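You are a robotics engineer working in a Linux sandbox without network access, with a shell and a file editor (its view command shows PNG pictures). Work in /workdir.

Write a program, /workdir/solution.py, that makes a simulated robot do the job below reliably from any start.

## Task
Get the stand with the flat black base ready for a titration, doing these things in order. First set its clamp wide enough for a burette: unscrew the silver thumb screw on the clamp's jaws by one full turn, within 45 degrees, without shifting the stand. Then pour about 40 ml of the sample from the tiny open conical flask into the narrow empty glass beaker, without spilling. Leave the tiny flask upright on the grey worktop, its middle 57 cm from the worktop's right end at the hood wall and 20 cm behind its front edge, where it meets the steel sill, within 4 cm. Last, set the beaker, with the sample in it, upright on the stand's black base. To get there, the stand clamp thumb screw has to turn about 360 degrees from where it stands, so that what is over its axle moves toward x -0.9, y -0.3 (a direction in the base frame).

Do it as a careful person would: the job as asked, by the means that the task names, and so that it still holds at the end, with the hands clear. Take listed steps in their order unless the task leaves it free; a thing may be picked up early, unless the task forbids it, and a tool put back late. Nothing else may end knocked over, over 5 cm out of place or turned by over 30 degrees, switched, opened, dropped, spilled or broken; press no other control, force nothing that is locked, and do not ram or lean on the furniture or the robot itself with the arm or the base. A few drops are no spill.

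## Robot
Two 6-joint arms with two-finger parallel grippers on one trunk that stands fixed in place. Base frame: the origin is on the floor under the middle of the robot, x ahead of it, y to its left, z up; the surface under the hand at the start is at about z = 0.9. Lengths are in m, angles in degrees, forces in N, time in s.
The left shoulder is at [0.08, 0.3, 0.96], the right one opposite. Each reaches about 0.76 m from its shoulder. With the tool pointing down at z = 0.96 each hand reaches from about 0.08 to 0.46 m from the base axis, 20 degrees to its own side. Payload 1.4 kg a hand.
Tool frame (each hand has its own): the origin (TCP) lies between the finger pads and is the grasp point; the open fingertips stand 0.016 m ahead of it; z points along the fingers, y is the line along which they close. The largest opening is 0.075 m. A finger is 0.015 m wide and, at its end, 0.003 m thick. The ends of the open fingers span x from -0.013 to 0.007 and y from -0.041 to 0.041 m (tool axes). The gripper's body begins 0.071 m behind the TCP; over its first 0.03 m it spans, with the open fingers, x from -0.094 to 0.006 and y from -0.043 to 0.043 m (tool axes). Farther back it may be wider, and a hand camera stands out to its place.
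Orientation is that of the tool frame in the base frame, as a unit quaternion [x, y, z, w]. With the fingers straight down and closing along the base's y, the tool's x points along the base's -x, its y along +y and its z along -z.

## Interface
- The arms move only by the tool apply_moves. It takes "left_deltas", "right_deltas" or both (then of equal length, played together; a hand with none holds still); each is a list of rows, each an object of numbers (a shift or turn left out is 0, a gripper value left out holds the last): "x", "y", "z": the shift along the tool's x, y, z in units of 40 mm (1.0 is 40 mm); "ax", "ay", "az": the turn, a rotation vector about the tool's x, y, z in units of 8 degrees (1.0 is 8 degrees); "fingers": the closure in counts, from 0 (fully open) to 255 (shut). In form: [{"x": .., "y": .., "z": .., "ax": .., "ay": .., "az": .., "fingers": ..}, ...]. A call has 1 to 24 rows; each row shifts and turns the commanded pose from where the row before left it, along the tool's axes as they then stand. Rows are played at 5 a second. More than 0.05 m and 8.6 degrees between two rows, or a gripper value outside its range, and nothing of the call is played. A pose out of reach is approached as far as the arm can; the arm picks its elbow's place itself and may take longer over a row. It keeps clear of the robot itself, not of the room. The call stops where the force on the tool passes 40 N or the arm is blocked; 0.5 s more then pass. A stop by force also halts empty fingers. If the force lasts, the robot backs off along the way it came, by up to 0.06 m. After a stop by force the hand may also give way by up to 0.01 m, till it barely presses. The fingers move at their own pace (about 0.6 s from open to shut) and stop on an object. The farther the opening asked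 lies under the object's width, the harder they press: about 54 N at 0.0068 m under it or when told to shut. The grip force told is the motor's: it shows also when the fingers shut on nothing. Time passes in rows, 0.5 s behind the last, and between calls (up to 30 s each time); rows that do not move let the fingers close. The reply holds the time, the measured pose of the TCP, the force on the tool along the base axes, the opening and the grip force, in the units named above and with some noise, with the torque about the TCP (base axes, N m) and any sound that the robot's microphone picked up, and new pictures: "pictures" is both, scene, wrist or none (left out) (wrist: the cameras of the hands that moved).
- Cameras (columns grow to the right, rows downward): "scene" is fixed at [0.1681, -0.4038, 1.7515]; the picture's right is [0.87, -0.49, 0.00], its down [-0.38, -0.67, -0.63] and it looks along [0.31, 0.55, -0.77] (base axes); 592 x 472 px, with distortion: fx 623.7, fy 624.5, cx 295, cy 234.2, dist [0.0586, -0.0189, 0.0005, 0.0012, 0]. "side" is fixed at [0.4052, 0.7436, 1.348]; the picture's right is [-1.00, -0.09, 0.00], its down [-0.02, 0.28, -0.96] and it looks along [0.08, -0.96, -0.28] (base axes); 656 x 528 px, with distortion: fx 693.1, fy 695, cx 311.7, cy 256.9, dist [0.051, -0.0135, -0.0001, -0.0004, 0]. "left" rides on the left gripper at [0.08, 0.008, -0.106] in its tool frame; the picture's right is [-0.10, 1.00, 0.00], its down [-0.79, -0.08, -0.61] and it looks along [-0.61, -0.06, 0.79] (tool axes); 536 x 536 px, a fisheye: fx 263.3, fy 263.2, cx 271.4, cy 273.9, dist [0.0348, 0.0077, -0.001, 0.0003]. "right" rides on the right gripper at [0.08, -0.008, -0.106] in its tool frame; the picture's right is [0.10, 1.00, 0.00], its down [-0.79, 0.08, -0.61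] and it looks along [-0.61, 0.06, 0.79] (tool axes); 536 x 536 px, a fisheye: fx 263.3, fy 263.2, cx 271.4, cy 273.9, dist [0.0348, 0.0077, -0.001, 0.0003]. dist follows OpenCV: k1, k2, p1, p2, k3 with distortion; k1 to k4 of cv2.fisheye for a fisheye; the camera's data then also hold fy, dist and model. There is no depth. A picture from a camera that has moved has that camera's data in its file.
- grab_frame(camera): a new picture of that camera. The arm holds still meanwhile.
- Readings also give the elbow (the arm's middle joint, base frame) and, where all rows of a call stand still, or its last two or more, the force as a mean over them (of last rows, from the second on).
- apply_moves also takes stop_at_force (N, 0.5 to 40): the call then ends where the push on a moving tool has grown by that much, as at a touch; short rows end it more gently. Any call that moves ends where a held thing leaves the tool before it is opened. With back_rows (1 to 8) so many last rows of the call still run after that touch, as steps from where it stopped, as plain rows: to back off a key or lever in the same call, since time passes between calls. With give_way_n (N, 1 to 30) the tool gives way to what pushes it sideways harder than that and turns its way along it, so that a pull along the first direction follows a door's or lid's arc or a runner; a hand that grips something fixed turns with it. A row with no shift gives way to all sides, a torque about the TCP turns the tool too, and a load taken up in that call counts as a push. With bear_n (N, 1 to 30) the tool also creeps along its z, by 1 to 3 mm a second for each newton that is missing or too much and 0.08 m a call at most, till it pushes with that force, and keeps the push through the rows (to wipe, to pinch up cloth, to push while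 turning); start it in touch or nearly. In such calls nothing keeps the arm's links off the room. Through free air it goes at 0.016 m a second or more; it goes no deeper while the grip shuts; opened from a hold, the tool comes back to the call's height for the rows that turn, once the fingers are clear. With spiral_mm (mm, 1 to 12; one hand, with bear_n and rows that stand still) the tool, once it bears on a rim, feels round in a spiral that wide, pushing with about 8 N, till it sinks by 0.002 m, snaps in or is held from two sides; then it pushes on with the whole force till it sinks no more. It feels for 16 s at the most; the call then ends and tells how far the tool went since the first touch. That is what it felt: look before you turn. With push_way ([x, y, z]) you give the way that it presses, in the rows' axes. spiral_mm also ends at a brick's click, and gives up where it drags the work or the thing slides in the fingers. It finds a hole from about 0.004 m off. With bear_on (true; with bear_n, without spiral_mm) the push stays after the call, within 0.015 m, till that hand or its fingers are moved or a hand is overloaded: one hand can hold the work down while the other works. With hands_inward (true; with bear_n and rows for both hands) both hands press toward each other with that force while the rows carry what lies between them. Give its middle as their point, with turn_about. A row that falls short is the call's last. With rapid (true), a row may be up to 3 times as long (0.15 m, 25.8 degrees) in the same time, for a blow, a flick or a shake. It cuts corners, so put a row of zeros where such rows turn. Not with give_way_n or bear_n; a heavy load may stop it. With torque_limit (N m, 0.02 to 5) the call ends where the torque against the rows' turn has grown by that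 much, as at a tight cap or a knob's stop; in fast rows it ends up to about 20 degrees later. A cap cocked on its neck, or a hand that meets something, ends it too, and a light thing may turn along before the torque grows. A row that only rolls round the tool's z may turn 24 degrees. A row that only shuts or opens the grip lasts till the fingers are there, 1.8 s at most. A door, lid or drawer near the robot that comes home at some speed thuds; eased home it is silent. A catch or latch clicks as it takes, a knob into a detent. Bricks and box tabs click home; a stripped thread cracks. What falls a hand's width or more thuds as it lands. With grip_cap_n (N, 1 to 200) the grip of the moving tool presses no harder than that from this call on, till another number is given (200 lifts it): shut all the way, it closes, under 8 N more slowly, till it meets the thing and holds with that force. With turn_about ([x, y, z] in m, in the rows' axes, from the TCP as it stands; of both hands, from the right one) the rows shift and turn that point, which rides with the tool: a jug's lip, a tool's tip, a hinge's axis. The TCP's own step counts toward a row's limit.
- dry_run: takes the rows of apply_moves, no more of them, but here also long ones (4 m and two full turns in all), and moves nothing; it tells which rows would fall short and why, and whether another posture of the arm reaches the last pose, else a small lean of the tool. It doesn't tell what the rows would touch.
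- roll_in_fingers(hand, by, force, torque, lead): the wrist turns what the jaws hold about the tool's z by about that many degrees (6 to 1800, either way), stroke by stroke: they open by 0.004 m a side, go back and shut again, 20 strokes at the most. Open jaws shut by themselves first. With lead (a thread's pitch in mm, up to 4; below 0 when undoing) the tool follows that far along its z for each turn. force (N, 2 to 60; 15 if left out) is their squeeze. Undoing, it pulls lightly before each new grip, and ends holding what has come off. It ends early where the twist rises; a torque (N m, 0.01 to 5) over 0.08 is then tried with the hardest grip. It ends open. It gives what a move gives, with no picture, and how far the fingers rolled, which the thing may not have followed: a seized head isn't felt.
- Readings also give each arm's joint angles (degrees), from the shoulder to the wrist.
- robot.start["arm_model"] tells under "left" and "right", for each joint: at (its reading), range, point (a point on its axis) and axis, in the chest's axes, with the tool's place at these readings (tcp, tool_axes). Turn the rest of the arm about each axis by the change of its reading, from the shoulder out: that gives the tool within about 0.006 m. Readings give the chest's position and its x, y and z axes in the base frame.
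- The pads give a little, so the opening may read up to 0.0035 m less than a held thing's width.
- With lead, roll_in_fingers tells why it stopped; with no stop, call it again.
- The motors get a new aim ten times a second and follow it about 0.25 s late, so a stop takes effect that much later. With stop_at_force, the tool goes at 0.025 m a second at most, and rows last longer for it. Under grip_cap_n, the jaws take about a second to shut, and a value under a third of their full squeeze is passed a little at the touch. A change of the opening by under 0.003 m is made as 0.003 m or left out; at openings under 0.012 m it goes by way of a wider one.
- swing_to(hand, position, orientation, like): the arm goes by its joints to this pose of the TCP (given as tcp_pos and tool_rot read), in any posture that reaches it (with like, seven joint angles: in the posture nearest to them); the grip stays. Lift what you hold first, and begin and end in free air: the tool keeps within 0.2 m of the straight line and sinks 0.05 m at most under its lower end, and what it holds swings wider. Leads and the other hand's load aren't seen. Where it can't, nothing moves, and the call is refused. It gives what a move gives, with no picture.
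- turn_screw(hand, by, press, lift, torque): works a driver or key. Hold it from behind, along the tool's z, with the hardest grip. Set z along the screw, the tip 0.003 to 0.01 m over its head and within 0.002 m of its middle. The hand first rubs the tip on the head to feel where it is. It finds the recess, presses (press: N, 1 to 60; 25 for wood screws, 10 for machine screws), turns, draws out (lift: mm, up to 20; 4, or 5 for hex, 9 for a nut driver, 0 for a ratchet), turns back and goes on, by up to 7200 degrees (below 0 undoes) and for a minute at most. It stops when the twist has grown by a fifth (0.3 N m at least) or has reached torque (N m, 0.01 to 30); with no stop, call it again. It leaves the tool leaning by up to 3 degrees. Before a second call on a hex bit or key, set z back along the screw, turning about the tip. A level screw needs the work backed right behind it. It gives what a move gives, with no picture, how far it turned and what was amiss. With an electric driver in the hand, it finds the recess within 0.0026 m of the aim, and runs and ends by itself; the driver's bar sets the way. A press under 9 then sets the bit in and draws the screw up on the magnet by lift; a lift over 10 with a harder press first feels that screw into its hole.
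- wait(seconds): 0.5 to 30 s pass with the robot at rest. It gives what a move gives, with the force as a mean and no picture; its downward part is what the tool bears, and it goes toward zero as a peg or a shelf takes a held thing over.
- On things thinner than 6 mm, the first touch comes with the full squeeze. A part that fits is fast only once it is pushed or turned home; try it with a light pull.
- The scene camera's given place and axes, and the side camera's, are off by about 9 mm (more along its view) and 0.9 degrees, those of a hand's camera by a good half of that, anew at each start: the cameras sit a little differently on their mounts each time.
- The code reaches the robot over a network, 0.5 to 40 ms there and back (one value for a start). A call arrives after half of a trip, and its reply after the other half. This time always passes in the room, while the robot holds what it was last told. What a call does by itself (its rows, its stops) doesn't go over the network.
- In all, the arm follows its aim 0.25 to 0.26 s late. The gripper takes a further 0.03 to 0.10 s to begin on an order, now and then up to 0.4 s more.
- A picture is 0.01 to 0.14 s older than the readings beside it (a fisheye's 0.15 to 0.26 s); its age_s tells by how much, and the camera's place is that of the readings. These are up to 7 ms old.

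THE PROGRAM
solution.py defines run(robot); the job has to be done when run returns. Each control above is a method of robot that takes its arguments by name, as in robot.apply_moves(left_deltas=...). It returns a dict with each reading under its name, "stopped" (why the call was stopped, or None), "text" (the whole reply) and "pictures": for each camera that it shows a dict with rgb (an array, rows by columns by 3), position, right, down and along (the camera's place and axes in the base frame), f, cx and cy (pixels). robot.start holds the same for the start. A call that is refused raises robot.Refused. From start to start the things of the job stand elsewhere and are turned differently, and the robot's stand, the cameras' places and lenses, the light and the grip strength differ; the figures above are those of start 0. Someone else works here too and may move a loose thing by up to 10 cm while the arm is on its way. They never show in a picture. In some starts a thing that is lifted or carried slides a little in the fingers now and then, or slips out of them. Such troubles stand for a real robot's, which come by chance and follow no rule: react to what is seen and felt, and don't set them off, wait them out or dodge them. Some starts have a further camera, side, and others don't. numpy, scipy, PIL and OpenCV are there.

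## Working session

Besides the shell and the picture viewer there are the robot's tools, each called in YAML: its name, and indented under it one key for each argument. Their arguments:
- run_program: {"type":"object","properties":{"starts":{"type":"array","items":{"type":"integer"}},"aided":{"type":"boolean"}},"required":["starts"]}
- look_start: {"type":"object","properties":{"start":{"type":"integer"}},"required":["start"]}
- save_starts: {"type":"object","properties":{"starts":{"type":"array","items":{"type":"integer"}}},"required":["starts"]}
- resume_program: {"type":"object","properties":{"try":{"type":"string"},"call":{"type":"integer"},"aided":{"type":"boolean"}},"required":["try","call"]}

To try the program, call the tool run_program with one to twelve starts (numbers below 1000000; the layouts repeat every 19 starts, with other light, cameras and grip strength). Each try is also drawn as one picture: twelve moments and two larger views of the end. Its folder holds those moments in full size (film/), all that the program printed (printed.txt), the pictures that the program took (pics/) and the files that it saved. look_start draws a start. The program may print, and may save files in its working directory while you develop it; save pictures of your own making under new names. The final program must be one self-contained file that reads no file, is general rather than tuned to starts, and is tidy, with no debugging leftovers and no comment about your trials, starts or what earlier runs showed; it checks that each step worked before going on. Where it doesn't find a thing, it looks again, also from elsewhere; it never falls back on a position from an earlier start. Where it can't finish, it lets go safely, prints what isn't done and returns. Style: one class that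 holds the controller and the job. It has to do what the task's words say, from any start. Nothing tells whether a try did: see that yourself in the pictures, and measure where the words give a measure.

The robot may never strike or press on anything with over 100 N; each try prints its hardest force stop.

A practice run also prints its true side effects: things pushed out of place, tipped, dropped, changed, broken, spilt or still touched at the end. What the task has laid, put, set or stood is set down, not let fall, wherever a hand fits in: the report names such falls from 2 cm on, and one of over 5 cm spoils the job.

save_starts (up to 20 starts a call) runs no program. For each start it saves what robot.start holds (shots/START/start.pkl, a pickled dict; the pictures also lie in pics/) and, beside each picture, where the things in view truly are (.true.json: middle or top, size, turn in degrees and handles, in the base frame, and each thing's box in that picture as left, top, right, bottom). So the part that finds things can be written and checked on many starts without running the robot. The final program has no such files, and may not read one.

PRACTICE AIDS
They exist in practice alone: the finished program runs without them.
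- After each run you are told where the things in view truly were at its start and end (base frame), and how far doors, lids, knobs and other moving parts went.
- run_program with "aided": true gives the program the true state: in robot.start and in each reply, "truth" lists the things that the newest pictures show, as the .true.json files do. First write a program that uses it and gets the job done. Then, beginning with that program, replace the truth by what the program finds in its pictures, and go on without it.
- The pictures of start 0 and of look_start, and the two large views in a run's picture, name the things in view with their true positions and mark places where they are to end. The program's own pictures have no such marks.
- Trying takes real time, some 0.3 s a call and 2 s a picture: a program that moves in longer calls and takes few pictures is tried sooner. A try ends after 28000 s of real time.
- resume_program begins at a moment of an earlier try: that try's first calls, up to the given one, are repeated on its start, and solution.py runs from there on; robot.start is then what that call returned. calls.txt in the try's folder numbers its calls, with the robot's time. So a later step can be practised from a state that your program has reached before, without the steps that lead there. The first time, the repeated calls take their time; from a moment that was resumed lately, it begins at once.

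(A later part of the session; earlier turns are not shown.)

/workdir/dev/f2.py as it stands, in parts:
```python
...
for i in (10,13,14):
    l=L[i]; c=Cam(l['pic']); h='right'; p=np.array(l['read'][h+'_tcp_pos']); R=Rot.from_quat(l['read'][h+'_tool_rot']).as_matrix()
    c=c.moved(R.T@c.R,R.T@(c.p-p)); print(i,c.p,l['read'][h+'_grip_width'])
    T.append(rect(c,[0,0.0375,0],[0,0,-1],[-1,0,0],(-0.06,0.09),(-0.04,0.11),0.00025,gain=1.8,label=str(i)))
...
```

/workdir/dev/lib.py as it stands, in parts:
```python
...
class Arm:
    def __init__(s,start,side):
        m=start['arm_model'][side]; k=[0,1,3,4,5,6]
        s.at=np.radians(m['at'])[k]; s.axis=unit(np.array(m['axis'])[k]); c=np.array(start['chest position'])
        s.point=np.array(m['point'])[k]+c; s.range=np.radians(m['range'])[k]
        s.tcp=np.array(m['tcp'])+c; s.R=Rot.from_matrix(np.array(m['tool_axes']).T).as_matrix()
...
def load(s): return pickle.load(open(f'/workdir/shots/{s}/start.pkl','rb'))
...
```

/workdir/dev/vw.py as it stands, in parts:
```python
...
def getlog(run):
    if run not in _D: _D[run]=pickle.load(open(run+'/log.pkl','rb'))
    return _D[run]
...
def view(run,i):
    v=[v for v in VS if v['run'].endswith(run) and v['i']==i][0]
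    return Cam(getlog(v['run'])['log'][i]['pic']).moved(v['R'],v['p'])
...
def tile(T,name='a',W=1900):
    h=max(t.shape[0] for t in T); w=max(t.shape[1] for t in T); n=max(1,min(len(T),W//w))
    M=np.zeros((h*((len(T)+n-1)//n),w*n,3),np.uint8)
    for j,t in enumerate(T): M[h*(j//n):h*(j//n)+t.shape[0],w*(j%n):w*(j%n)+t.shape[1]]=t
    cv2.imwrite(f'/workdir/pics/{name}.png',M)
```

View /workdir/pics/a.png

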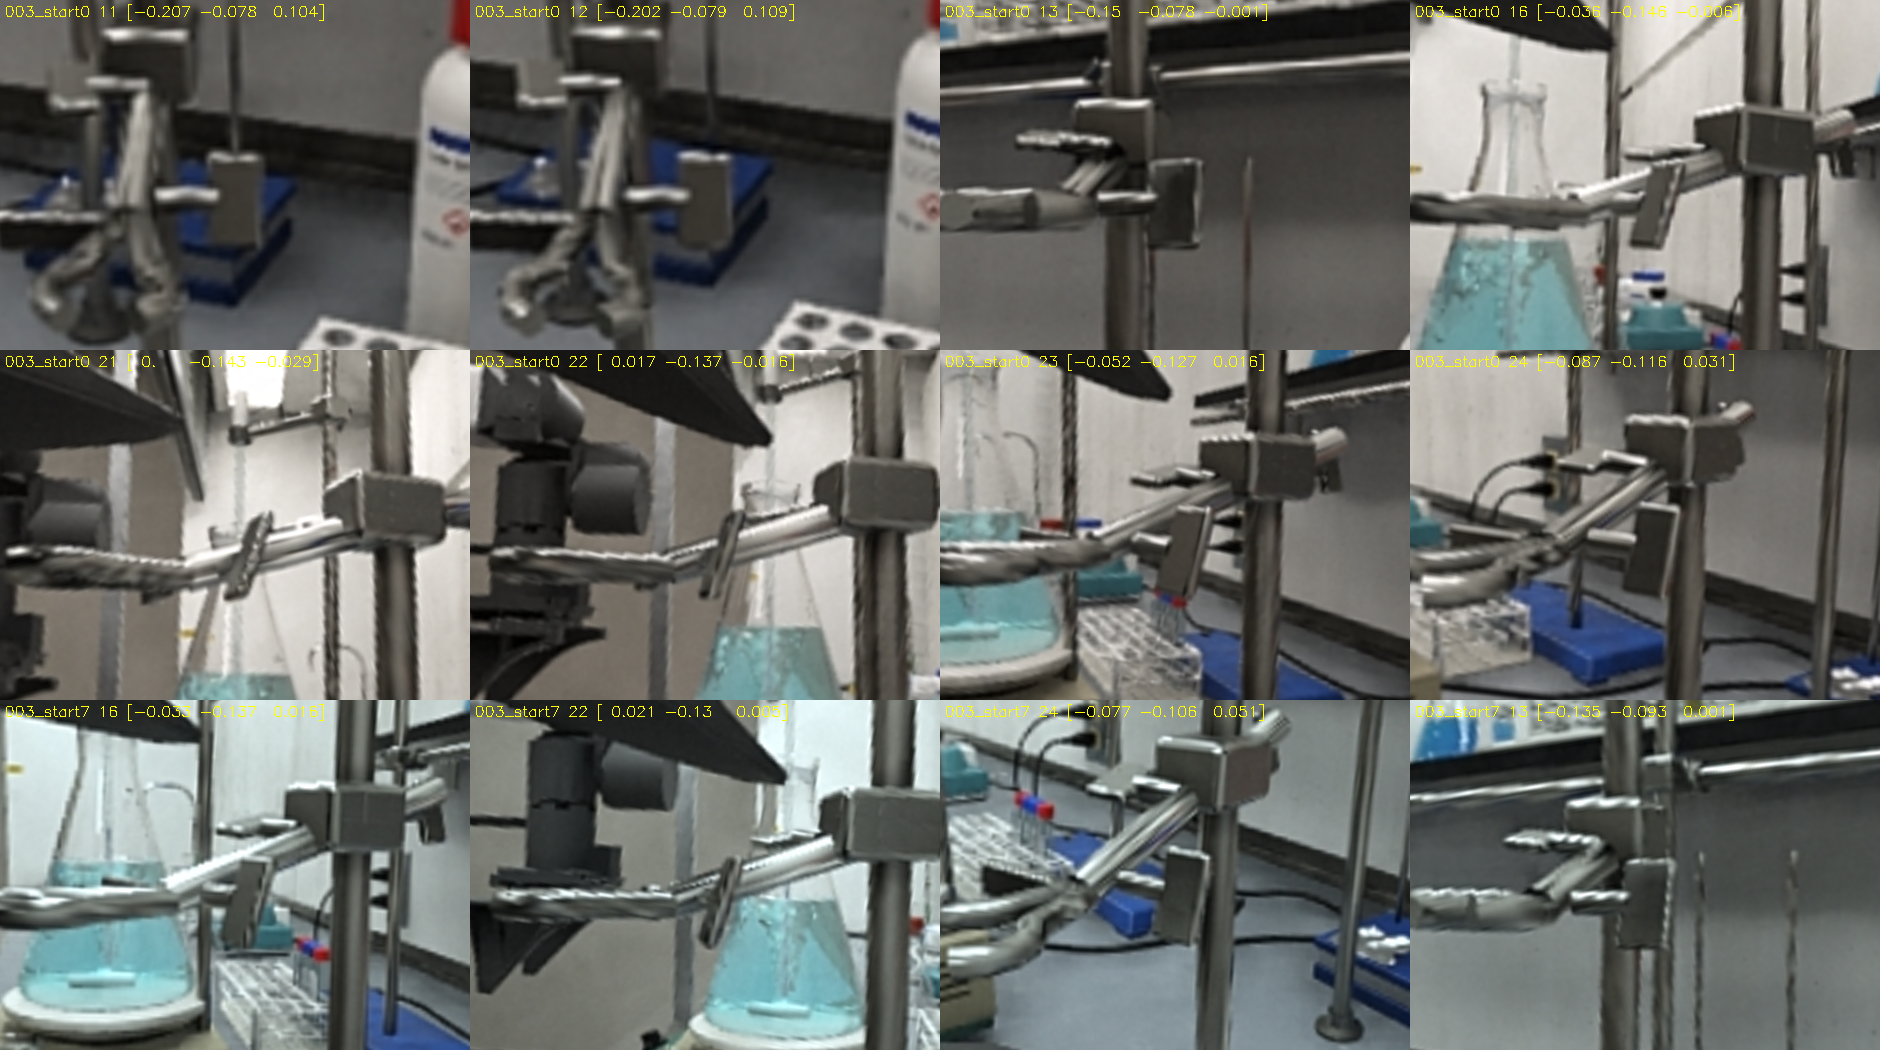

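```bash
cd /workdir/dev; cat > g.py <<'E'
import copy
from types import SimpleNamespace as Record

import cv2
import numpy as np
from scipy import ndimage, optimize, sparse
from scipy.sparse.csgraph import connected_components
from scipy.spatial.transform import Rotation

X, Y, Z = np.eye(3)


def unit(v):
    v = np.asarray(v, float)
    return v / np.maximum(np.linalg.norm(v, axis=-1, keepdims=True), 1e-12)


def rot(vector):
    return cv2.Rodrigues(np.asarray(vector, float))[0]


def rotvec(matrix):
    return Rotation.from_matrix(matrix).as_rotvec()


def turn(axis, degrees):
    return rot(np.asarray(axis, float) * np.radians(degrees))


def aim(yaw, pitch, roll=0.0):
    """Tool axes for fingers that point along yaw and dip by pitch; unrolled, the camera hangs below."""
    return turn(Z, yaw) @ turn(Y, pitch + 90) @ turn(Z, roll)


def grid(*axes):
    return np.stack(np.meshgrid(*axes, indexing="ij"), -1).reshape(-1, len(axes))


def span(reach, step):
    count = round(reach / step)
    return np.arange(-count, count + 1) * step


def make_view(picture):
    axes = np.column_stack([picture["right"], picture["down"], picture["along"]])
    rgb = np.asarray(picture["rgb"])
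    return Record(rgb=rgb, grey=rgb.astype(np.float32).mean(2), p=np.array(picture["position"], float),
                  R=Rotation.from_matrix(axes).as_matrix(), f=np.array([picture["f"], picture.get("fy", picture["f"])]),
                  c=np.array([picture["cx"], picture["cy"]]), k=np.array(picture.get("dist", np.zeros(5)), float),
                  fisheye=picture.get("model") == "fisheye")


def placed(view, p, R):
    other = copy.copy(view)
    other.p, other.R = p, R
    return other


def project(view, points):
    local, k = (np.asarray(points, float) - view.p) @ view.R, view.k
    if view.fisheye:
        radius = np.hypot(local[..., 0], local[..., 1]) + 1e-12
        angle = np.arctan2(radius, local[..., 2])
        flat = local[..., :2] * (angle * np.polyval([*k[3::-1], 1], angle ** 2) / radius)[..., None]
    else:
        x, y = np.moveaxis(local[..., :2] / np.maximum(local[..., 2:], 1e-3), -1, 0)
        square = x * x + y * y
        gain = np.polyval([k[4], k[1], k[0], 1], np.minimum(square, 1.5))
        flat = np.stack([x * gain + 2 * k[2] * x * y + k[3] * (square + 2 * x * x),
                         y * gain + 2 * k[3] * x * y + k[2] * (square + 2 * y * y)], -1)
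    return flat * view.f + view.c


def bearings(view, pixels):
    """Unit rays through the pixels, in the camera's axes."""
    flat = (np.asarray(pixels, float) - view.c) / view.f
    if not view.fisheye:
        flat = cv2.undistortPoints(flat.reshape(-1, 1, 2), np.eye(3), view.k).reshape(flat.shape)
        return unit(np.concatenate([flat, np.ones_like(flat[..., :1])], -1))
    angle = radius = np.linalg.norm(flat, axis=-1, keepdims=True)
    for _ in range(10):
        angle = radius / np.polyval([*view.k[3::-1], 1], angle ** 2)
    return np.concatenate([unit(flat) * np.sin(angle), np.cos(angle)], -1)


def sample(image, pixels, outside=0.0):
    return ndimage.map_coordinates(image, [pixels[..., 1], pixels[..., 0]], order=1, cval=outside)


def along_line(corners, step):
    """Points and directions, about step apart, on the straight pieces between the corners."""
    points, ways = [], []
    for a, b in zip(corners[:-1], corners[1:]):
        a, b = np.asarray(a, float), np.asarray(b, float)
        count = max(1, round(np.linalg.norm(b - a) / step))
        points.append(a + np.outer((np.arange(count) + 0.5) / count, b - a))
        ways.append(np.tile(unit(b - a), (count, 1)))
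    return np.vstack(points), np.vstack(ways)


def trace(view, points, ways):
    """Pixels of an outline and its normals there, which point to the right of the way it runs."""
    pixels = project(view, points)
    ahead = unit(project(view, points + 1e-4 * ways) - pixels)
    return pixels, np.stack([-ahead[..., 1], ahead[..., 0]], -1)


def step_across(image, pixels, normals, half=1.0):
    """How much brighter the image is on the normals' side; zero where it is unknown."""
    return np.nan_to_num(sample(image, pixels + half * normals, np.nan) - sample(image, pixels - half * normals, np.nan))


def snap_to_edges(image, pixels, normals, reach, signed=True):
    """The strongest step within reach along each normal: its pixel and its height."""
    offsets = span(reach, 0.25)
    steps = step_across(image, pixels[:, None] + offsets[:, None] * normals[:, None], normals[:, None])
    steps = ndimage.gaussian_filter1d(steps if signed else np.abs(steps), 2.0, axis=1, mode="nearest")
    best = steps.argmax(1)
    inner = (best > 0) & (best < len(offsets) - 1)
    return pixels + offsets[best, None] * normals, np.maximum(steps.max(1), 0) * inner
E
cat > fm.py <<'E'
from g import *
import pickle,glob
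np.set_printoptions(precision=4,suppress=True,linewidth=170)
D={}
for run in sorted(glob.glob('/workdir/runs/00[34]_*')):
    L=pickle.load(open(run+'/log.pkl','rb'))['log']
    for h in('left','right'):
        by={}
        for l in L:
            if l['cam']!=h or l['tag']=='other': continue
            v=make_view(l['pic']); p=np.array(l['read'][h+'_tcp_pos']); R=Rotation.from_quat(l['read'][h+'_tool_rot']).as_matrix()
            by.setdefault(round(l['read'][h+'_grip_width'],3),[]).append(placed(v,R.T@(v.p-p),R.T@v.R))
        S=[]
        for w,V in by.items():
            v=placed(V[0],np.mean([v.p for v in V],0),Rotation.from_matrix([v.R for v in V]).mean().as_matrix()); v.grey=np.mean([u.grey for u in V],0); S.append((w,v))
        D[run[-11:],h]=S
M0=np.array([7,2.8,16, 7,7,-9, 7,21,-50, -3,16, -40,1.5,-22.])
def model(M,w,inner=True):
    m=M/1000; P=[];Wy=[]
    for s in(1,-1):
        C=[m[6:9],m[3:6],m[0:3],[m[0],0,m[2]]]+([[m[9],0,m[10]],m[11:14]] if inner else [])
        C=np.array(C)*[1,s,1]+[0,s*w/2,0]
        if s<0: C=C[::-1]
        n=[20,14,2,4,24][:len(C)-1][::s]
        for a,b,k in zip(C[:-1],C[1:],n):
            P.append(a+np.outer((np.arange(k)+.5)/k,b-a)); Wy.append(np.tile(unit(b-a),(k,1)))
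    return np.vstack(P),np.vstack(Wy)
def mv(v,x): return placed(v,v.p+x[3:],rot(x[:3])@v.R)
xs={}
for k,S in D.items():
    w,v=S[0]; P,Wy=model(M0,w); G=grid(*[span(0.021,0.0015)]*3)
    px,n=trace(v,P[None]-G[:,None],Wy[None]); sc=step_across(ndimage.gaussian_filter(v.grey,1.5),px,n,2).mean(1)
    print(k,sc.max(),sc.min(),G[sc.argmax()],G[sc.argmin()],v.p,np.degrees(rotvec(v.R)))
    xs[k]=np.r_[0,0,0,G[sc.argmax()]]
M=M0.copy(); keys=list(D); free=[1,3,4,5,6,7,8,9,11,12]
for reach in(6,4,3,2,2):
    obs=[]
    for j,k in enumerate(keys):
        for w,v in D[k]:
            px,n=trace(mv(v,xs[k]),*model(M,w,w>0.04)); q,s=snap_to_edges(v.grey,px,n,reach); obs.append((j,w,v,q,n,np.minimum(s/30,1)))
    def res(z):
        m=M.copy(); m[free]=z[:len(free)]; x=z[len(free):].reshape(-1,6)/1000
        r=[((project(mv(v,x[j]),model(m,w,w>0.04)[0])-q)*n).sum(1)*s/0.5 for j,w,v,q,n,s in obs]
        return np.concatenate(r+[(x/np.r_[[0.006]*3,[0.01]*3]).ravel(),(m-M0)/5])
    o=optimize.least_squares(res,np.r_[M[free],np.concatenate([xs[k] for k in keys])*1000],loss='soft_l1',max_nfev=10)
    M[free]=o.x[:len(free)]; xs=dict(zip(keys,o.x[len(free):].reshape(-1,6)/1000)); print(reach,M.round(2),np.sqrt(np.mean(o.fun**2))*.5)
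for k in keys: print(k,np.degrees(xs[k][:3]).round(2),(xs[k][3:]*1000).round(1))
pickle.dump(xs,open('mounts.pkl','wb'))
T=[]
for k in keys[:4]+keys[-2:]:
    w,v=D[k][0]; im=cv2.cvtColor(cv2.resize(np.clip(v.grey[220:420,110:430]*1.5,0,255).astype(np.uint8),None,fx=2.9,fy=2.9,interpolation=cv2.INTER_CUBIC),cv2.COLOR_GRAY2BGR)
    for u in project(mv(v,xs[k]),model(M,w)[0]): cv2.circle(im,tuple(np.round((u-[110,220]+.5)*2.9-.5).astype(int)),1,(0,0,255),-1)
    T.append(im)
from vw import tile; tile(T[:2]+T[-2:])
E
export OMP_NUM_THREADS=1; time python3 fm.py; python3 err2.py s | head -9
```

```text
('/003_start0', 'left') 49.108322 -5.525943 [-0.0015  0.003  -0.0075] [ 0.0195  0.003  -0.021 ] [ 0.0796  0.008  -0.1062] [-28.4368 -31.3053  91.7824]
('/003_start0', 'right') 52.62361 -7.5252 [0.0075 0.0075 0.    ] [ 0.021   0.0075 -0.0195] [ 0.0793 -0.0077 -0.1058] [-30.607  -27.7272  81.1426]
('003_start13', 'left') 55.265167 -6.31845 [-0.003   0.0015  0.0075] [ 0.021   0.     -0.0165] [ 0.0794  0.0076 -0.1062] [-28.4566 -31.4285  91.7937]
('003_start13', 'right') 59.947845 -5.666544 [ 0.009  -0.0075 -0.0195] [-0.0075 -0.018   0.021 ] [ 0.0753 -0.0078 -0.1009] [-30.5532 -27.7401  81.0438]
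('/003_start7', 'left') 57.56982 -4.7153378 [-0.0015 -0.0045  0.0045] [ 0.006   0.0135 -0.0165] [ 0.0794  0.0079 -0.1063] [-28.3996 -31.3141  91.7266]
('/003_start7', 'right') 52.695694 -6.0531664 [ 0.    -0.003  0.003] [ 0.012  -0.0045 -0.0135] [ 0.0796 -0.008  -0.1061] [-30.571  -27.6789  81.1326]
('/003_start9', 'left') 53.31697 -5.0645733 [ 0.0045  0.006  -0.003 ] [ 0.0195  0.009  -0.021 ] [ 0.0793  0.0076 -0.1063] [-28.4326 -31.459   91.8136]
('/003_start9', 'right') 55.308365 -6.544976 [-0.0045 -0.003   0.006 ] [ 0.0195 -0.0045 -0.021 ] [ 0.0797 -0.0082 -0.1068] [-30.5045 -27.7601  81.068 ]
('/004_start0', 'left') 79.62366 -14.4147005 [-0.0015  0.0015 -0.006 ] [ 0.0045  0.0105 -0.021 ] [ 0.0796  0.0081 -0.1064] [-28.422  -31.2506  91.7983]
('/004_start0', 'right') 88.874954 -13.531437 [0.0075 0.0075 0.    ] [ 0.021  0.006 -0.015] [ 0.0795 -0.0078 -0.1058] [-30.5929 -27.6945  81.1978]
6 [  7.     2.37  16.     8.23   6.62 -12.56   7.92  22.59 -49.99  -6.24  16.   -34.7    0.4  -22.  ] 0.4797061697284902
4 [  7.     2.48  16.     8.69   6.41 -12.93   8.68  20.05 -45.51  -6.09  16.   -35.29   0.57 -22.  ] 0.43191129955153806
3 [  7.     2.5   16.     8.79   6.36 -13.07   8.79  21.7  -49.64  -6.06  16.   -35.02   0.53 -22.  ] 0.4054993324597008
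2 [  7.     2.49  16.     8.69   6.39 -12.86   8.71  21.94 -50.09  -6.02  16.   -35.56   0.64 -22.  ] 0.40859015013582234
2 [  7.     2.49  16.     8.68   6.39 -12.83   8.72  21.53 -49.2   -6.03  16.   -35.5    0.64 -22.  ] 0.4085065223842832
('/003_start0', 'left') [-0.67 -0.14 -0.55] [-0.7 -0.  -6.5]
('/003_start0', 'right') [ 0.22  0.53 -0.04] [6.8 8.2 0.1]
('003_start13', 'left') [-0.47  0.09 -0.44] [-3.1 -0.9  8.8]
('003_start13', 'right') [ 0.32 -0.02  0.07] [  8.7  -6.2 -16.7]
('/003_start7', 'left') [-0.26 -0.15  0.22] [-0.5 -4.4  4.4]
('/003_start7', 'right') [-0.05 -0.18  0.11] [ 1.3 -3.4  2.2]
('/003_start9', 'left') [ 0.14 -0.07 -0.13] [3.9 5.3 0.8]
('/003_start9', 'right') [ 0.3  -0.31  0.06] [-3.4 -1.5  6.6]
('/004_start0', 'left') [-0.77 -0.07 -0.85] [-1.  -0.8 -6.5]
('/004_start0', 'right') [ 0.28  0.72 -0.03] [ 6.1  8.4 -0. ]
s gauge [-0.2641 -1.1307 -0.1096] [ 0.0055 -0.0017  0.0083 -0.0113]
  ('0', 'right') rms deg [0.09 0.09 0.15] mm [0.8 1.1 0.6] dq [-0.2 -0.2  0.9  0.4 -1.   2.6] mount [ 0.5 -0.  -0.3] [ 7.7 -3.  -5.3] [0.   0.04 0.02 0.53 1.24 0.01]
  ('0', 'left') rms deg [0.07 0.06 0.16] mm [0.7 0.7 0.7] dq [ 0.1  0.5 -0.1  1.6  0.8 -0.9] mount [0.1 0.4 0.3] [ 1.7  6.8 -6.4] [ 0.    0.04  0.01  0.54  0.47 -0.  ]
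  ('13', 'left') rms deg [0.13 0.13 0.15] mm [0.8 0.6 0.7] dq [-0.5  0.1 -0.6  2.  -0.7 -0.3] mount [0.3 0.2 0.1] [ 1.2 -1.6  7.7] [ 0.    0.05  0.12  0.39  0.86 -0.01]
  ('13', 'right') rms deg [0.08 0.06 0.12] mm [0.6 0.9 0.9] dq [ 0.7  0.4  0.1  1.1  1.1 -0.6] mount [ 0.1 -0.2  0.1] [ -4.9   3.9 -18.6] [0.   0.03 0.   0.57 0.53 0.  ]
  ('7', 'left') rms deg [0.24 0.24 0.18] mm [1.  1.  2.6] dq [-0.1  1.8  3.4  2.6  1.6 -0.1] mount [ 0.  -0.1  0.1] [-2.9 -0.7  3.1] [ 0.    0.01 -0.7   1.21  0.53 -0.01]
  ('7', 'right') rms deg [0.18 0.21 0.14] mm [0.8 0.9 1.3] dq [-0.   0.8 -0.4  2.2 -0.6 -2.1] mount [-0.2  0.2  0.1] [-3.7 -2.   1. ] [ 0.    0.    0.07 -0.05  1.2  -0.01]
  ('9', 'right') rms deg [0.22 0.23 0.14] mm [0.8 1.2 1.1] dq [ 0.9 -0.8  1.2 -1.8  0.4 -2.7] mount [-0.1 -0.1 -0.1] [-1.6  1.1  5.4] [ 0.    0.04 -0.02  1.14  0.01  0.01]
  ('9', 'left') rms deg [0.22 0.12 0.17] mm [0.6 1.4 1.5] dq [ 0.6 -0.6  0.2  0.1  1.8 -2.1] mount [-0.  -0.4 -0.4] [ 4.2 -0.7 -5.1] [ 0.    0.08  0.07  0.5   0.47 -0.  ]
real	0m23.904s
user	0m21.100s
sys	0m2.089s
```

View /workdir/pics/a.png

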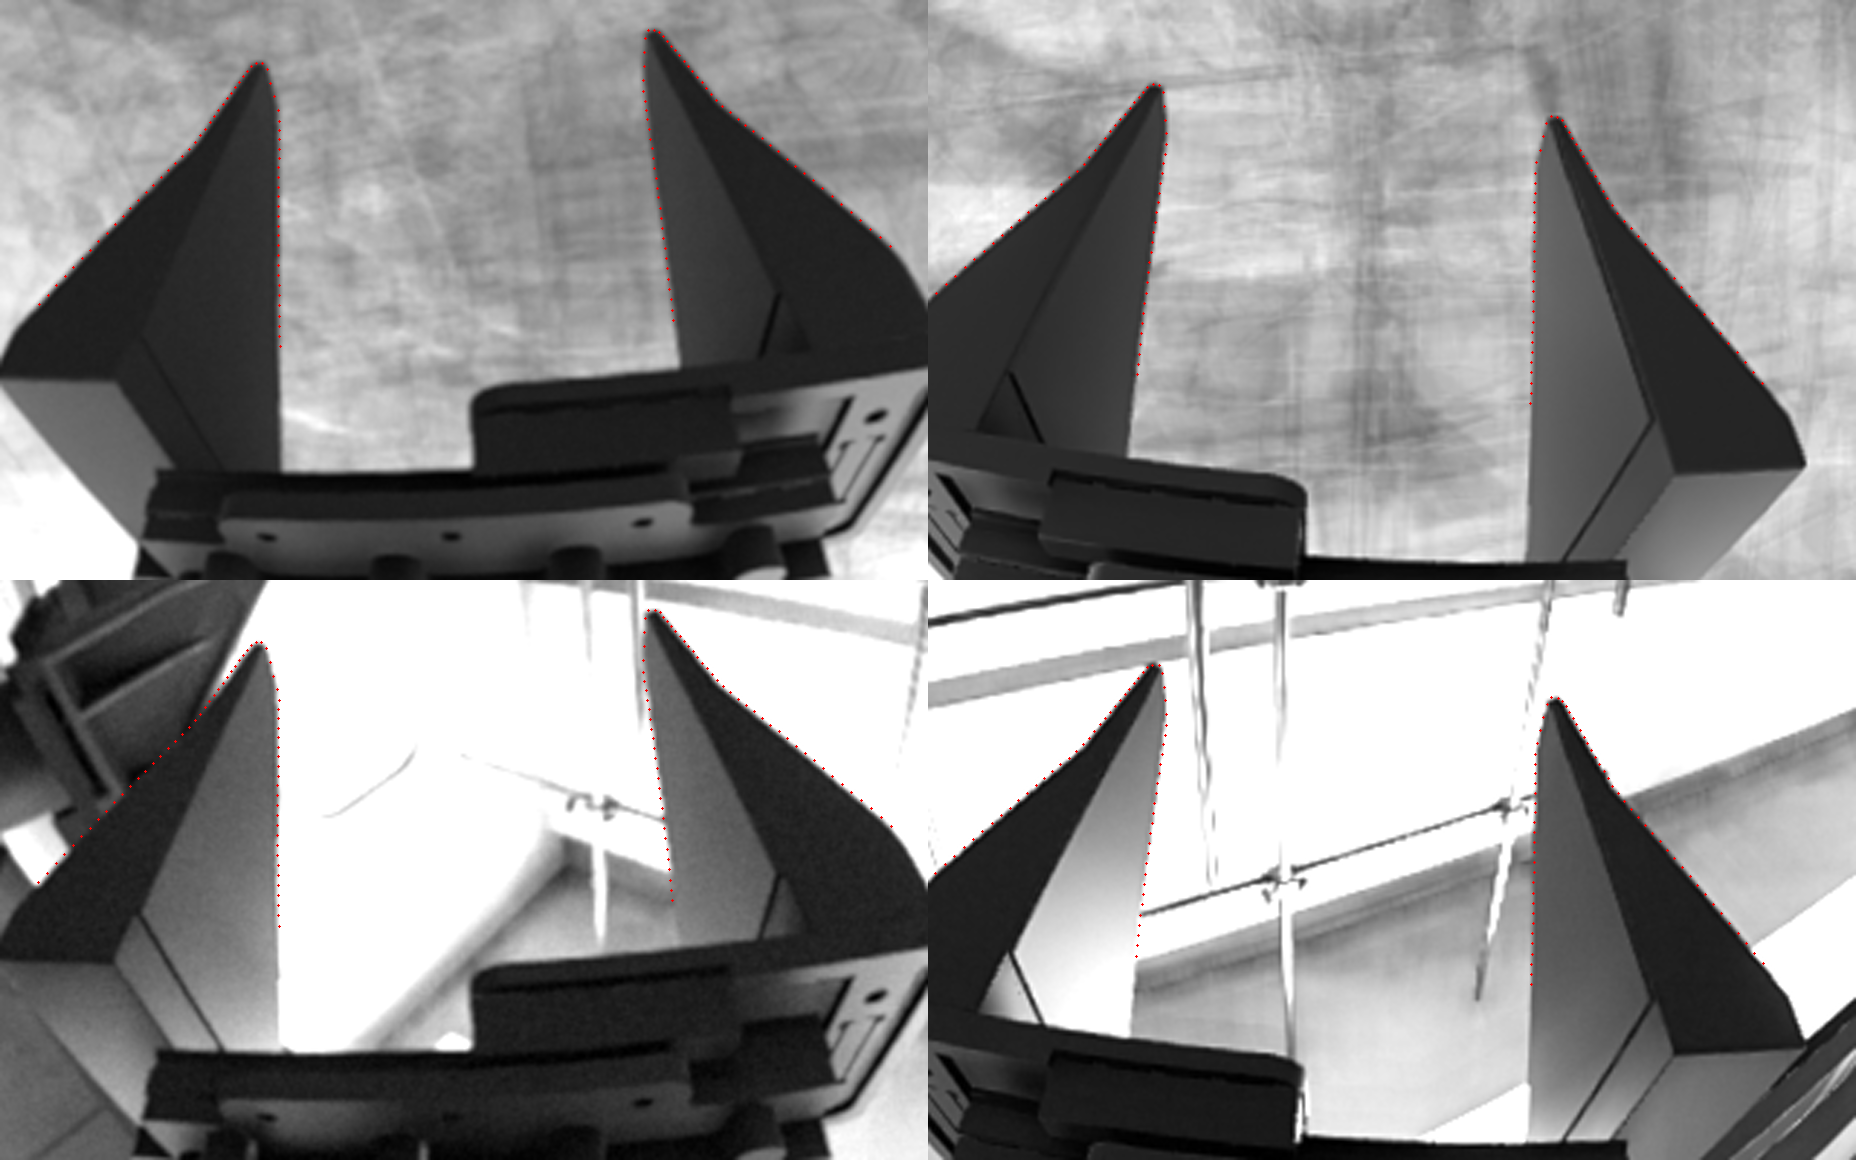

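```bash
cd /workdir/dev; cat err1.py; python3 - <<'E'
import pickle,numpy as np
s=pickle.load(open('/workdir/shots/0/start.pkl','rb'))
print(s['arm_model']['right']); print({k:v for k,v in s['pictures']['right'].items() if k!='rgb'}); print(s.keys())
D=pickle.load(open('/workdir/runs/004_start0/log.pkl','rb')); print(D['tr'][3]['text'])
for i in range(19):
    s=pickle.load(open(f'/workdir/shots/{i}/start.pkl','rb')); print(i,s['left_tcp_pos'],s['left_tool_rot'],s['right_tcp_pos'],s['right_tool_rot'],s['chest position'])
E
```

```text
from sfm import *
V,off,E=pickle.load(open('sfm1.pkl','rb')); S=pickle.load(open('sfm2.pkl','rb'))
groups={}
Ds={}
for k,v in enumerate(V):
    if v['name'] not in('left','right'): continue
    if v['run'] not in Ds: Ds[v['run']]=pickle.load(open(v['run']+'/log.pkl','rb'))
    D=Ds[v['run']]; rd=D['log'][v['i']]['read']; h=v['name']
    if ((S['ci']==k)&(S['err']<1)).sum()<60: continue
    A=Arm(D['start'],h); q=np.radians(rd[h+'_joint angles'])[[0,1,3,4,5,6]]
    p,R,P,Ax,Rs=A.chain(q)
    # gravity torque, crude point masses
    ms=[(P[1]*.5+P[2]*.5,1.2),(P[2]*.5+P[3]*.5,0.9),(P[3]*.5+P[4]*.5,0.45),(P[4],0.4),(p+R@[-0.044,0,-0.11],0.8)]
    tau=np.array([sum(np.dot(Ax[j],np.cross(c-P[j],[0,0,-9.81*m])) for c,m in ms[max(0,j-1):]) for j in range(6)])
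    c=v['cam']; cp=c.p+v['o']
    dr=rvec(S['R'][k]@c.R.T); dp=S['p'][k]-c.p
    groups.setdefault((v['run'].split('start')[1],h),[]).append(dict(i=v['i'],dr=dr,dp=dp,P=P,Ax=Ax,cp=cp,cR=c.R,tau=tau,o=v['o'],tcp=p,q=q,fkerr=p-rd[h+'_tcp_pos']))
pickle.dump(groups,open('groups.pkl','wb'))
{'at': [0.1, -1.75, 0.0, 95.5, 57.23, 89.77, -0.24], 'range': [[-148.0, 173.0], [-88.0, 118.0], [0.0, 0.0], [2.0, 175.0], [-88.0, 88.0], [2.0, 178.0], [-118.0, 118.0]], 'point': [[0.06, -0.3, -0.0409], [0.08, -0.2999, 0.0], [0.08, -0.2999, 0.0], [0.072, -0.3, 0.2639], [0.3204, -0.2995, 0.3077], [0.3908, -0.2994, 0.2622], [0.3734, -0.2993, 0.2121]], 'axis': [[0.0, 0.0, 1.0], [-0.0017, 1.0, 0.0], [0.0, 0.0, 0.0], [-0.0017, 1.0, 0.0], [-0.0017, 1.0, 0.0], [-0.8745, -0.0015, -0.4851], [0.4851, 0.0049, -0.8745]], 'slides': [False, False, False, False, False, False, False], 'tcp': [0.3984, -0.2989, 0.0762], 'tool_axes': [[-0.8744, -0.0057, -0.4851], [-0.0073, 1.0, 0.0015], [0.4851, 0.0049, -0.8745]]}
{'position': array([ 0.278 , -0.3072,  1.0908]), 'right': array([-0.0931,  0.9947, -0.0445]), 'down': array([0.3915, 0.0778, 0.9169]), 'along': array([ 0.9155,  0.068 , -0.3967]), 'f': 263.3, 'cx': 271.4, 'cy': 273.9, 'fy': 263.2, 'dist': array([ 0.0348,  0.0077, -0.001 ,  0.0003]), 'model': 'fisheye', 'age_s': 0.241}
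dict_keys(['stopped', 'text', 't', 'left_tcp_pos', 'left_tool_rot', 'left_contact_force', 'left_ft_torque', 'left_grip_width', 'left_grip_force', 'left_joint angles', 'left_elbow', 'right_tcp_pos', 'right_tool_rot', 'right_contact_force', 'right_ft_torque', 'right_grip_width', 'right_grip_force', 'right_joint angles', 'right_elbow', 'chest position', 'chest axes', 'pictures', 'arm_model'])
t: 8.6
left_tcp_pos: [0.3006, 0.0614, 1.298]
left_tool_rot: [0.25, 0.696, -0.231, 0.632]
left_contact_force: [0.7, -0.3, 3.2]
left_ft_torque: [0.04, 0.07, 0.01]
left_grip_width: 0.075
left_grip_force: 0.0
left_joint angles: [49.1, -24.0, 0.0, 87.4, 32.1, 99.2, 1.1]
left_elbow: [0.003, 0.366, 1.2011]
right_tcp_pos: [0.3601, -0.1012, 1.294]
right_tool_rot: [-0.191, 0.718, 0.172, 0.647]
right_contact_force: [-0.8, -3.7, -6.7]
right_ft_torque: [-0.03, 0.05, 0.06]
right_grip_width: 0.075
right_grip_force: 0.0
right_joint angles: [36.5, -20.5, 0.0, 86.3, 30.1, 96.7, 0.7]
right_elbow: [0.0021, -0.3431, 1.2071]
right joints allow a turn about the tool's z of: [110.0, -110.0]
chest position: [-0.0001, 0.0, 0.9599]
chest axes: [[1.0, 0.0, 0.0], [0.0, 1.0, 0.0], [0.0, 0.0, 1.0]]
0 [0.306, 0.3025, 1.0331] [0.0, 1.0, 0.003, 0.002] [0.3984, -0.299, 1.0363] [-0.004, 0.968, 0.002, 0.25] [-0.0001, 0.0, 0.9599]
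1 [0.3067, 0.3007, 0.8852] [0.003, 1.0, 0.003, 0.003] [0.3068, -0.2981, 0.8843] [-0.004, 1.0, 0.003, 0.003] [-0.0001, -0.0001, 0.9601]
2 [0.3031, 0.3007, 0.8911] [0.0, 1.0, -0.003, -0.004] [0.309, -0.2996, 0.8845] [-0.005, 1.0, -0.003, 0.007] [-0.0001, -0.0, 0.9601]
3 [0.2364, 0.4631, 1.0345] [-0.003, 1.0, 0.004, -0.002] [0.3979, -0.3, 1.0362] [-0.002, 0.968, -0.003, 0.249] [-0.0001, 0.0001, 0.9599]
4 [0.3054, 0.3016, 1.0328] [0.003, 1.0, 0.003, -0.001] [0.2366, -0.4626, 1.0347] [0.002, 1.0, -0.004, 0.0] [-0.0, -0.0, 0.96]
5 [0.3065, 0.3005, 0.8845] [0.0, 1.0, -0.003, 0.002] [0.3046, -0.2998, 0.8839] [-0.001, 1.0, 0.003, -0.002] [-0.0, -0.0001, 0.9601]
6 [0.3067, 0.3001, 0.8847] [0.004, 1.0, 0.003, 0.003] [0.3062, -0.2974, 0.8843] [-0.004, 1.0, 0.004, 0.002] [-0.0002, 0.0001, 0.9599]
7 [0.31, 0.3017, 1.0327] [0.002, 1.0, 0.003, 0.011] [0.3988, -0.302, 1.0363] [0.0, 0.968, -0.005, 0.251] [-0.0, -0.0001, 0.96]
8 [0.3057, 0.3022, 1.0325] [0.0, 1.0, 0.004, 0.0] [0.2366, -0.462, 1.0344] [0.003, 1.0, -0.002, -0.002] [-0.0001, 0.0001, 0.9599]
9 [0.3055, 0.298, 0.8846] [0.004, 1.0, -0.003, 0.0] [0.3059, -0.2999, 0.8841] [-0.001, 1.0, 0.003, 0.0] [0.0, -0.0, 0.9601]
10 [0.3053, 0.3, 0.8845] [0.001, 1.0, -0.003, 0.0] [0.3062, -0.3001, 0.8842] [-0.001, 1.0, 0.003, 0.001] [0.0, 0.0001, 0.9599]
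11 [0.3021, 0.2991, 0.8887] [0.003, 1.0, -0.003, -0.007] [0.308, -0.2997, 0.8846] [0.0, 1.0, 0.004, 0.005] [-0.0001, -0.0001, 0.9599]
12 [0.3062, 0.3002, 1.0324] [0.005, 1.0, 0.004, 0.002] [0.2375, -0.4612, 1.0338] [0.003, 1.0, 0.001, 0.002] [-0.0, -0.0001, 0.96]
13 [0.3065, 0.2976, 1.0326] [0.004, 1.0, -0.003, 0.002] [0.4971, -0.298, 1.036] [-0.004, 0.968, 0.004, 0.249] [-0.0002, 0.0002, 0.9602]
14 [0.303, 0.3002, 1.0324] [0.005, 1.0, 0.003, -0.007] [0.2385, -0.4618, 1.0344] [0.002, 1.0, -0.001, 0.005] [-0.0, -0.0001, 0.9601]
15 [0.303, 0.3, 1.0329] [0.005, 1.0, 0.003, -0.007] [0.3982, -0.2979, 1.036] [-0.005, 0.968, 0.003, 0.25] [0.0, -0.0001, 0.9601]
16 [0.3023, 0.3021, 0.8886] [0.0, 1.0, 0.003, -0.007] [0.3029, -0.2981, 0.8844] [-0.004, 1.0, 0.003, -0.005] [-0.0001, 0.0, 0.96]
17 [0.2373, 0.4598, 1.0335] [-0.002, 1.0, -0.005, 0.001] [0.3977, -0.2978, 1.0359] [-0.005, 0.968, 0.003, 0.249] [0.0001, -0.0001, 0.9601]
18 [0.2356, 0.4602, 1.0338] [-0.003, 1.0, -0.002, -0.004] [0.3981, -0.2998, 1.0355] [-0.003, 0.969, -0.003, 0.249] [-0.0001, 0.0, 0.9601]
```

```bash
cd /workdir; df -h . | tail -1; du -sh runs/*; ls runs/004_start0 runs/004_start0/pics | head -40; head -5 runs/004_start0/calls.txt; cat runs/004_start0/printed.txt | head
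```

```text
/dev/vda        252G  2.0G   80G   3% /
35M	runs/002_start0
71M	runs/003_start0
70M	runs/003_start13
70M	runs/003_start7
71M	runs/003_start9
29M	runs/004_start0
runs/004_start0:
calls.txt
dbg.txt
film
film.png
log.pkl
pics
printed.txt
solution.py

runs/004_start0/pics:
000_left.json
000_left.png
000_right.json
000_right.png
000_scene.json
000_scene.png
000_side.json
000_side.png
007_left.json
007_left.png
009_left.json
009_left.png
012_left.json
012_left.png
014_left.json
014_left.png
016_left.json
016_left.png
018_right.json
018_right.png
020_right.json
020_right.png
023_right.json
023_right.png
025_right.json
025_right.png
027_right.json
027_right.png
031_left.json
1 1.8 s apply_moves
2 4.3 s apply_moves
3 6.3 s apply_moves
4 8.6 s apply_moves
5 9.3 s apply_moves
```

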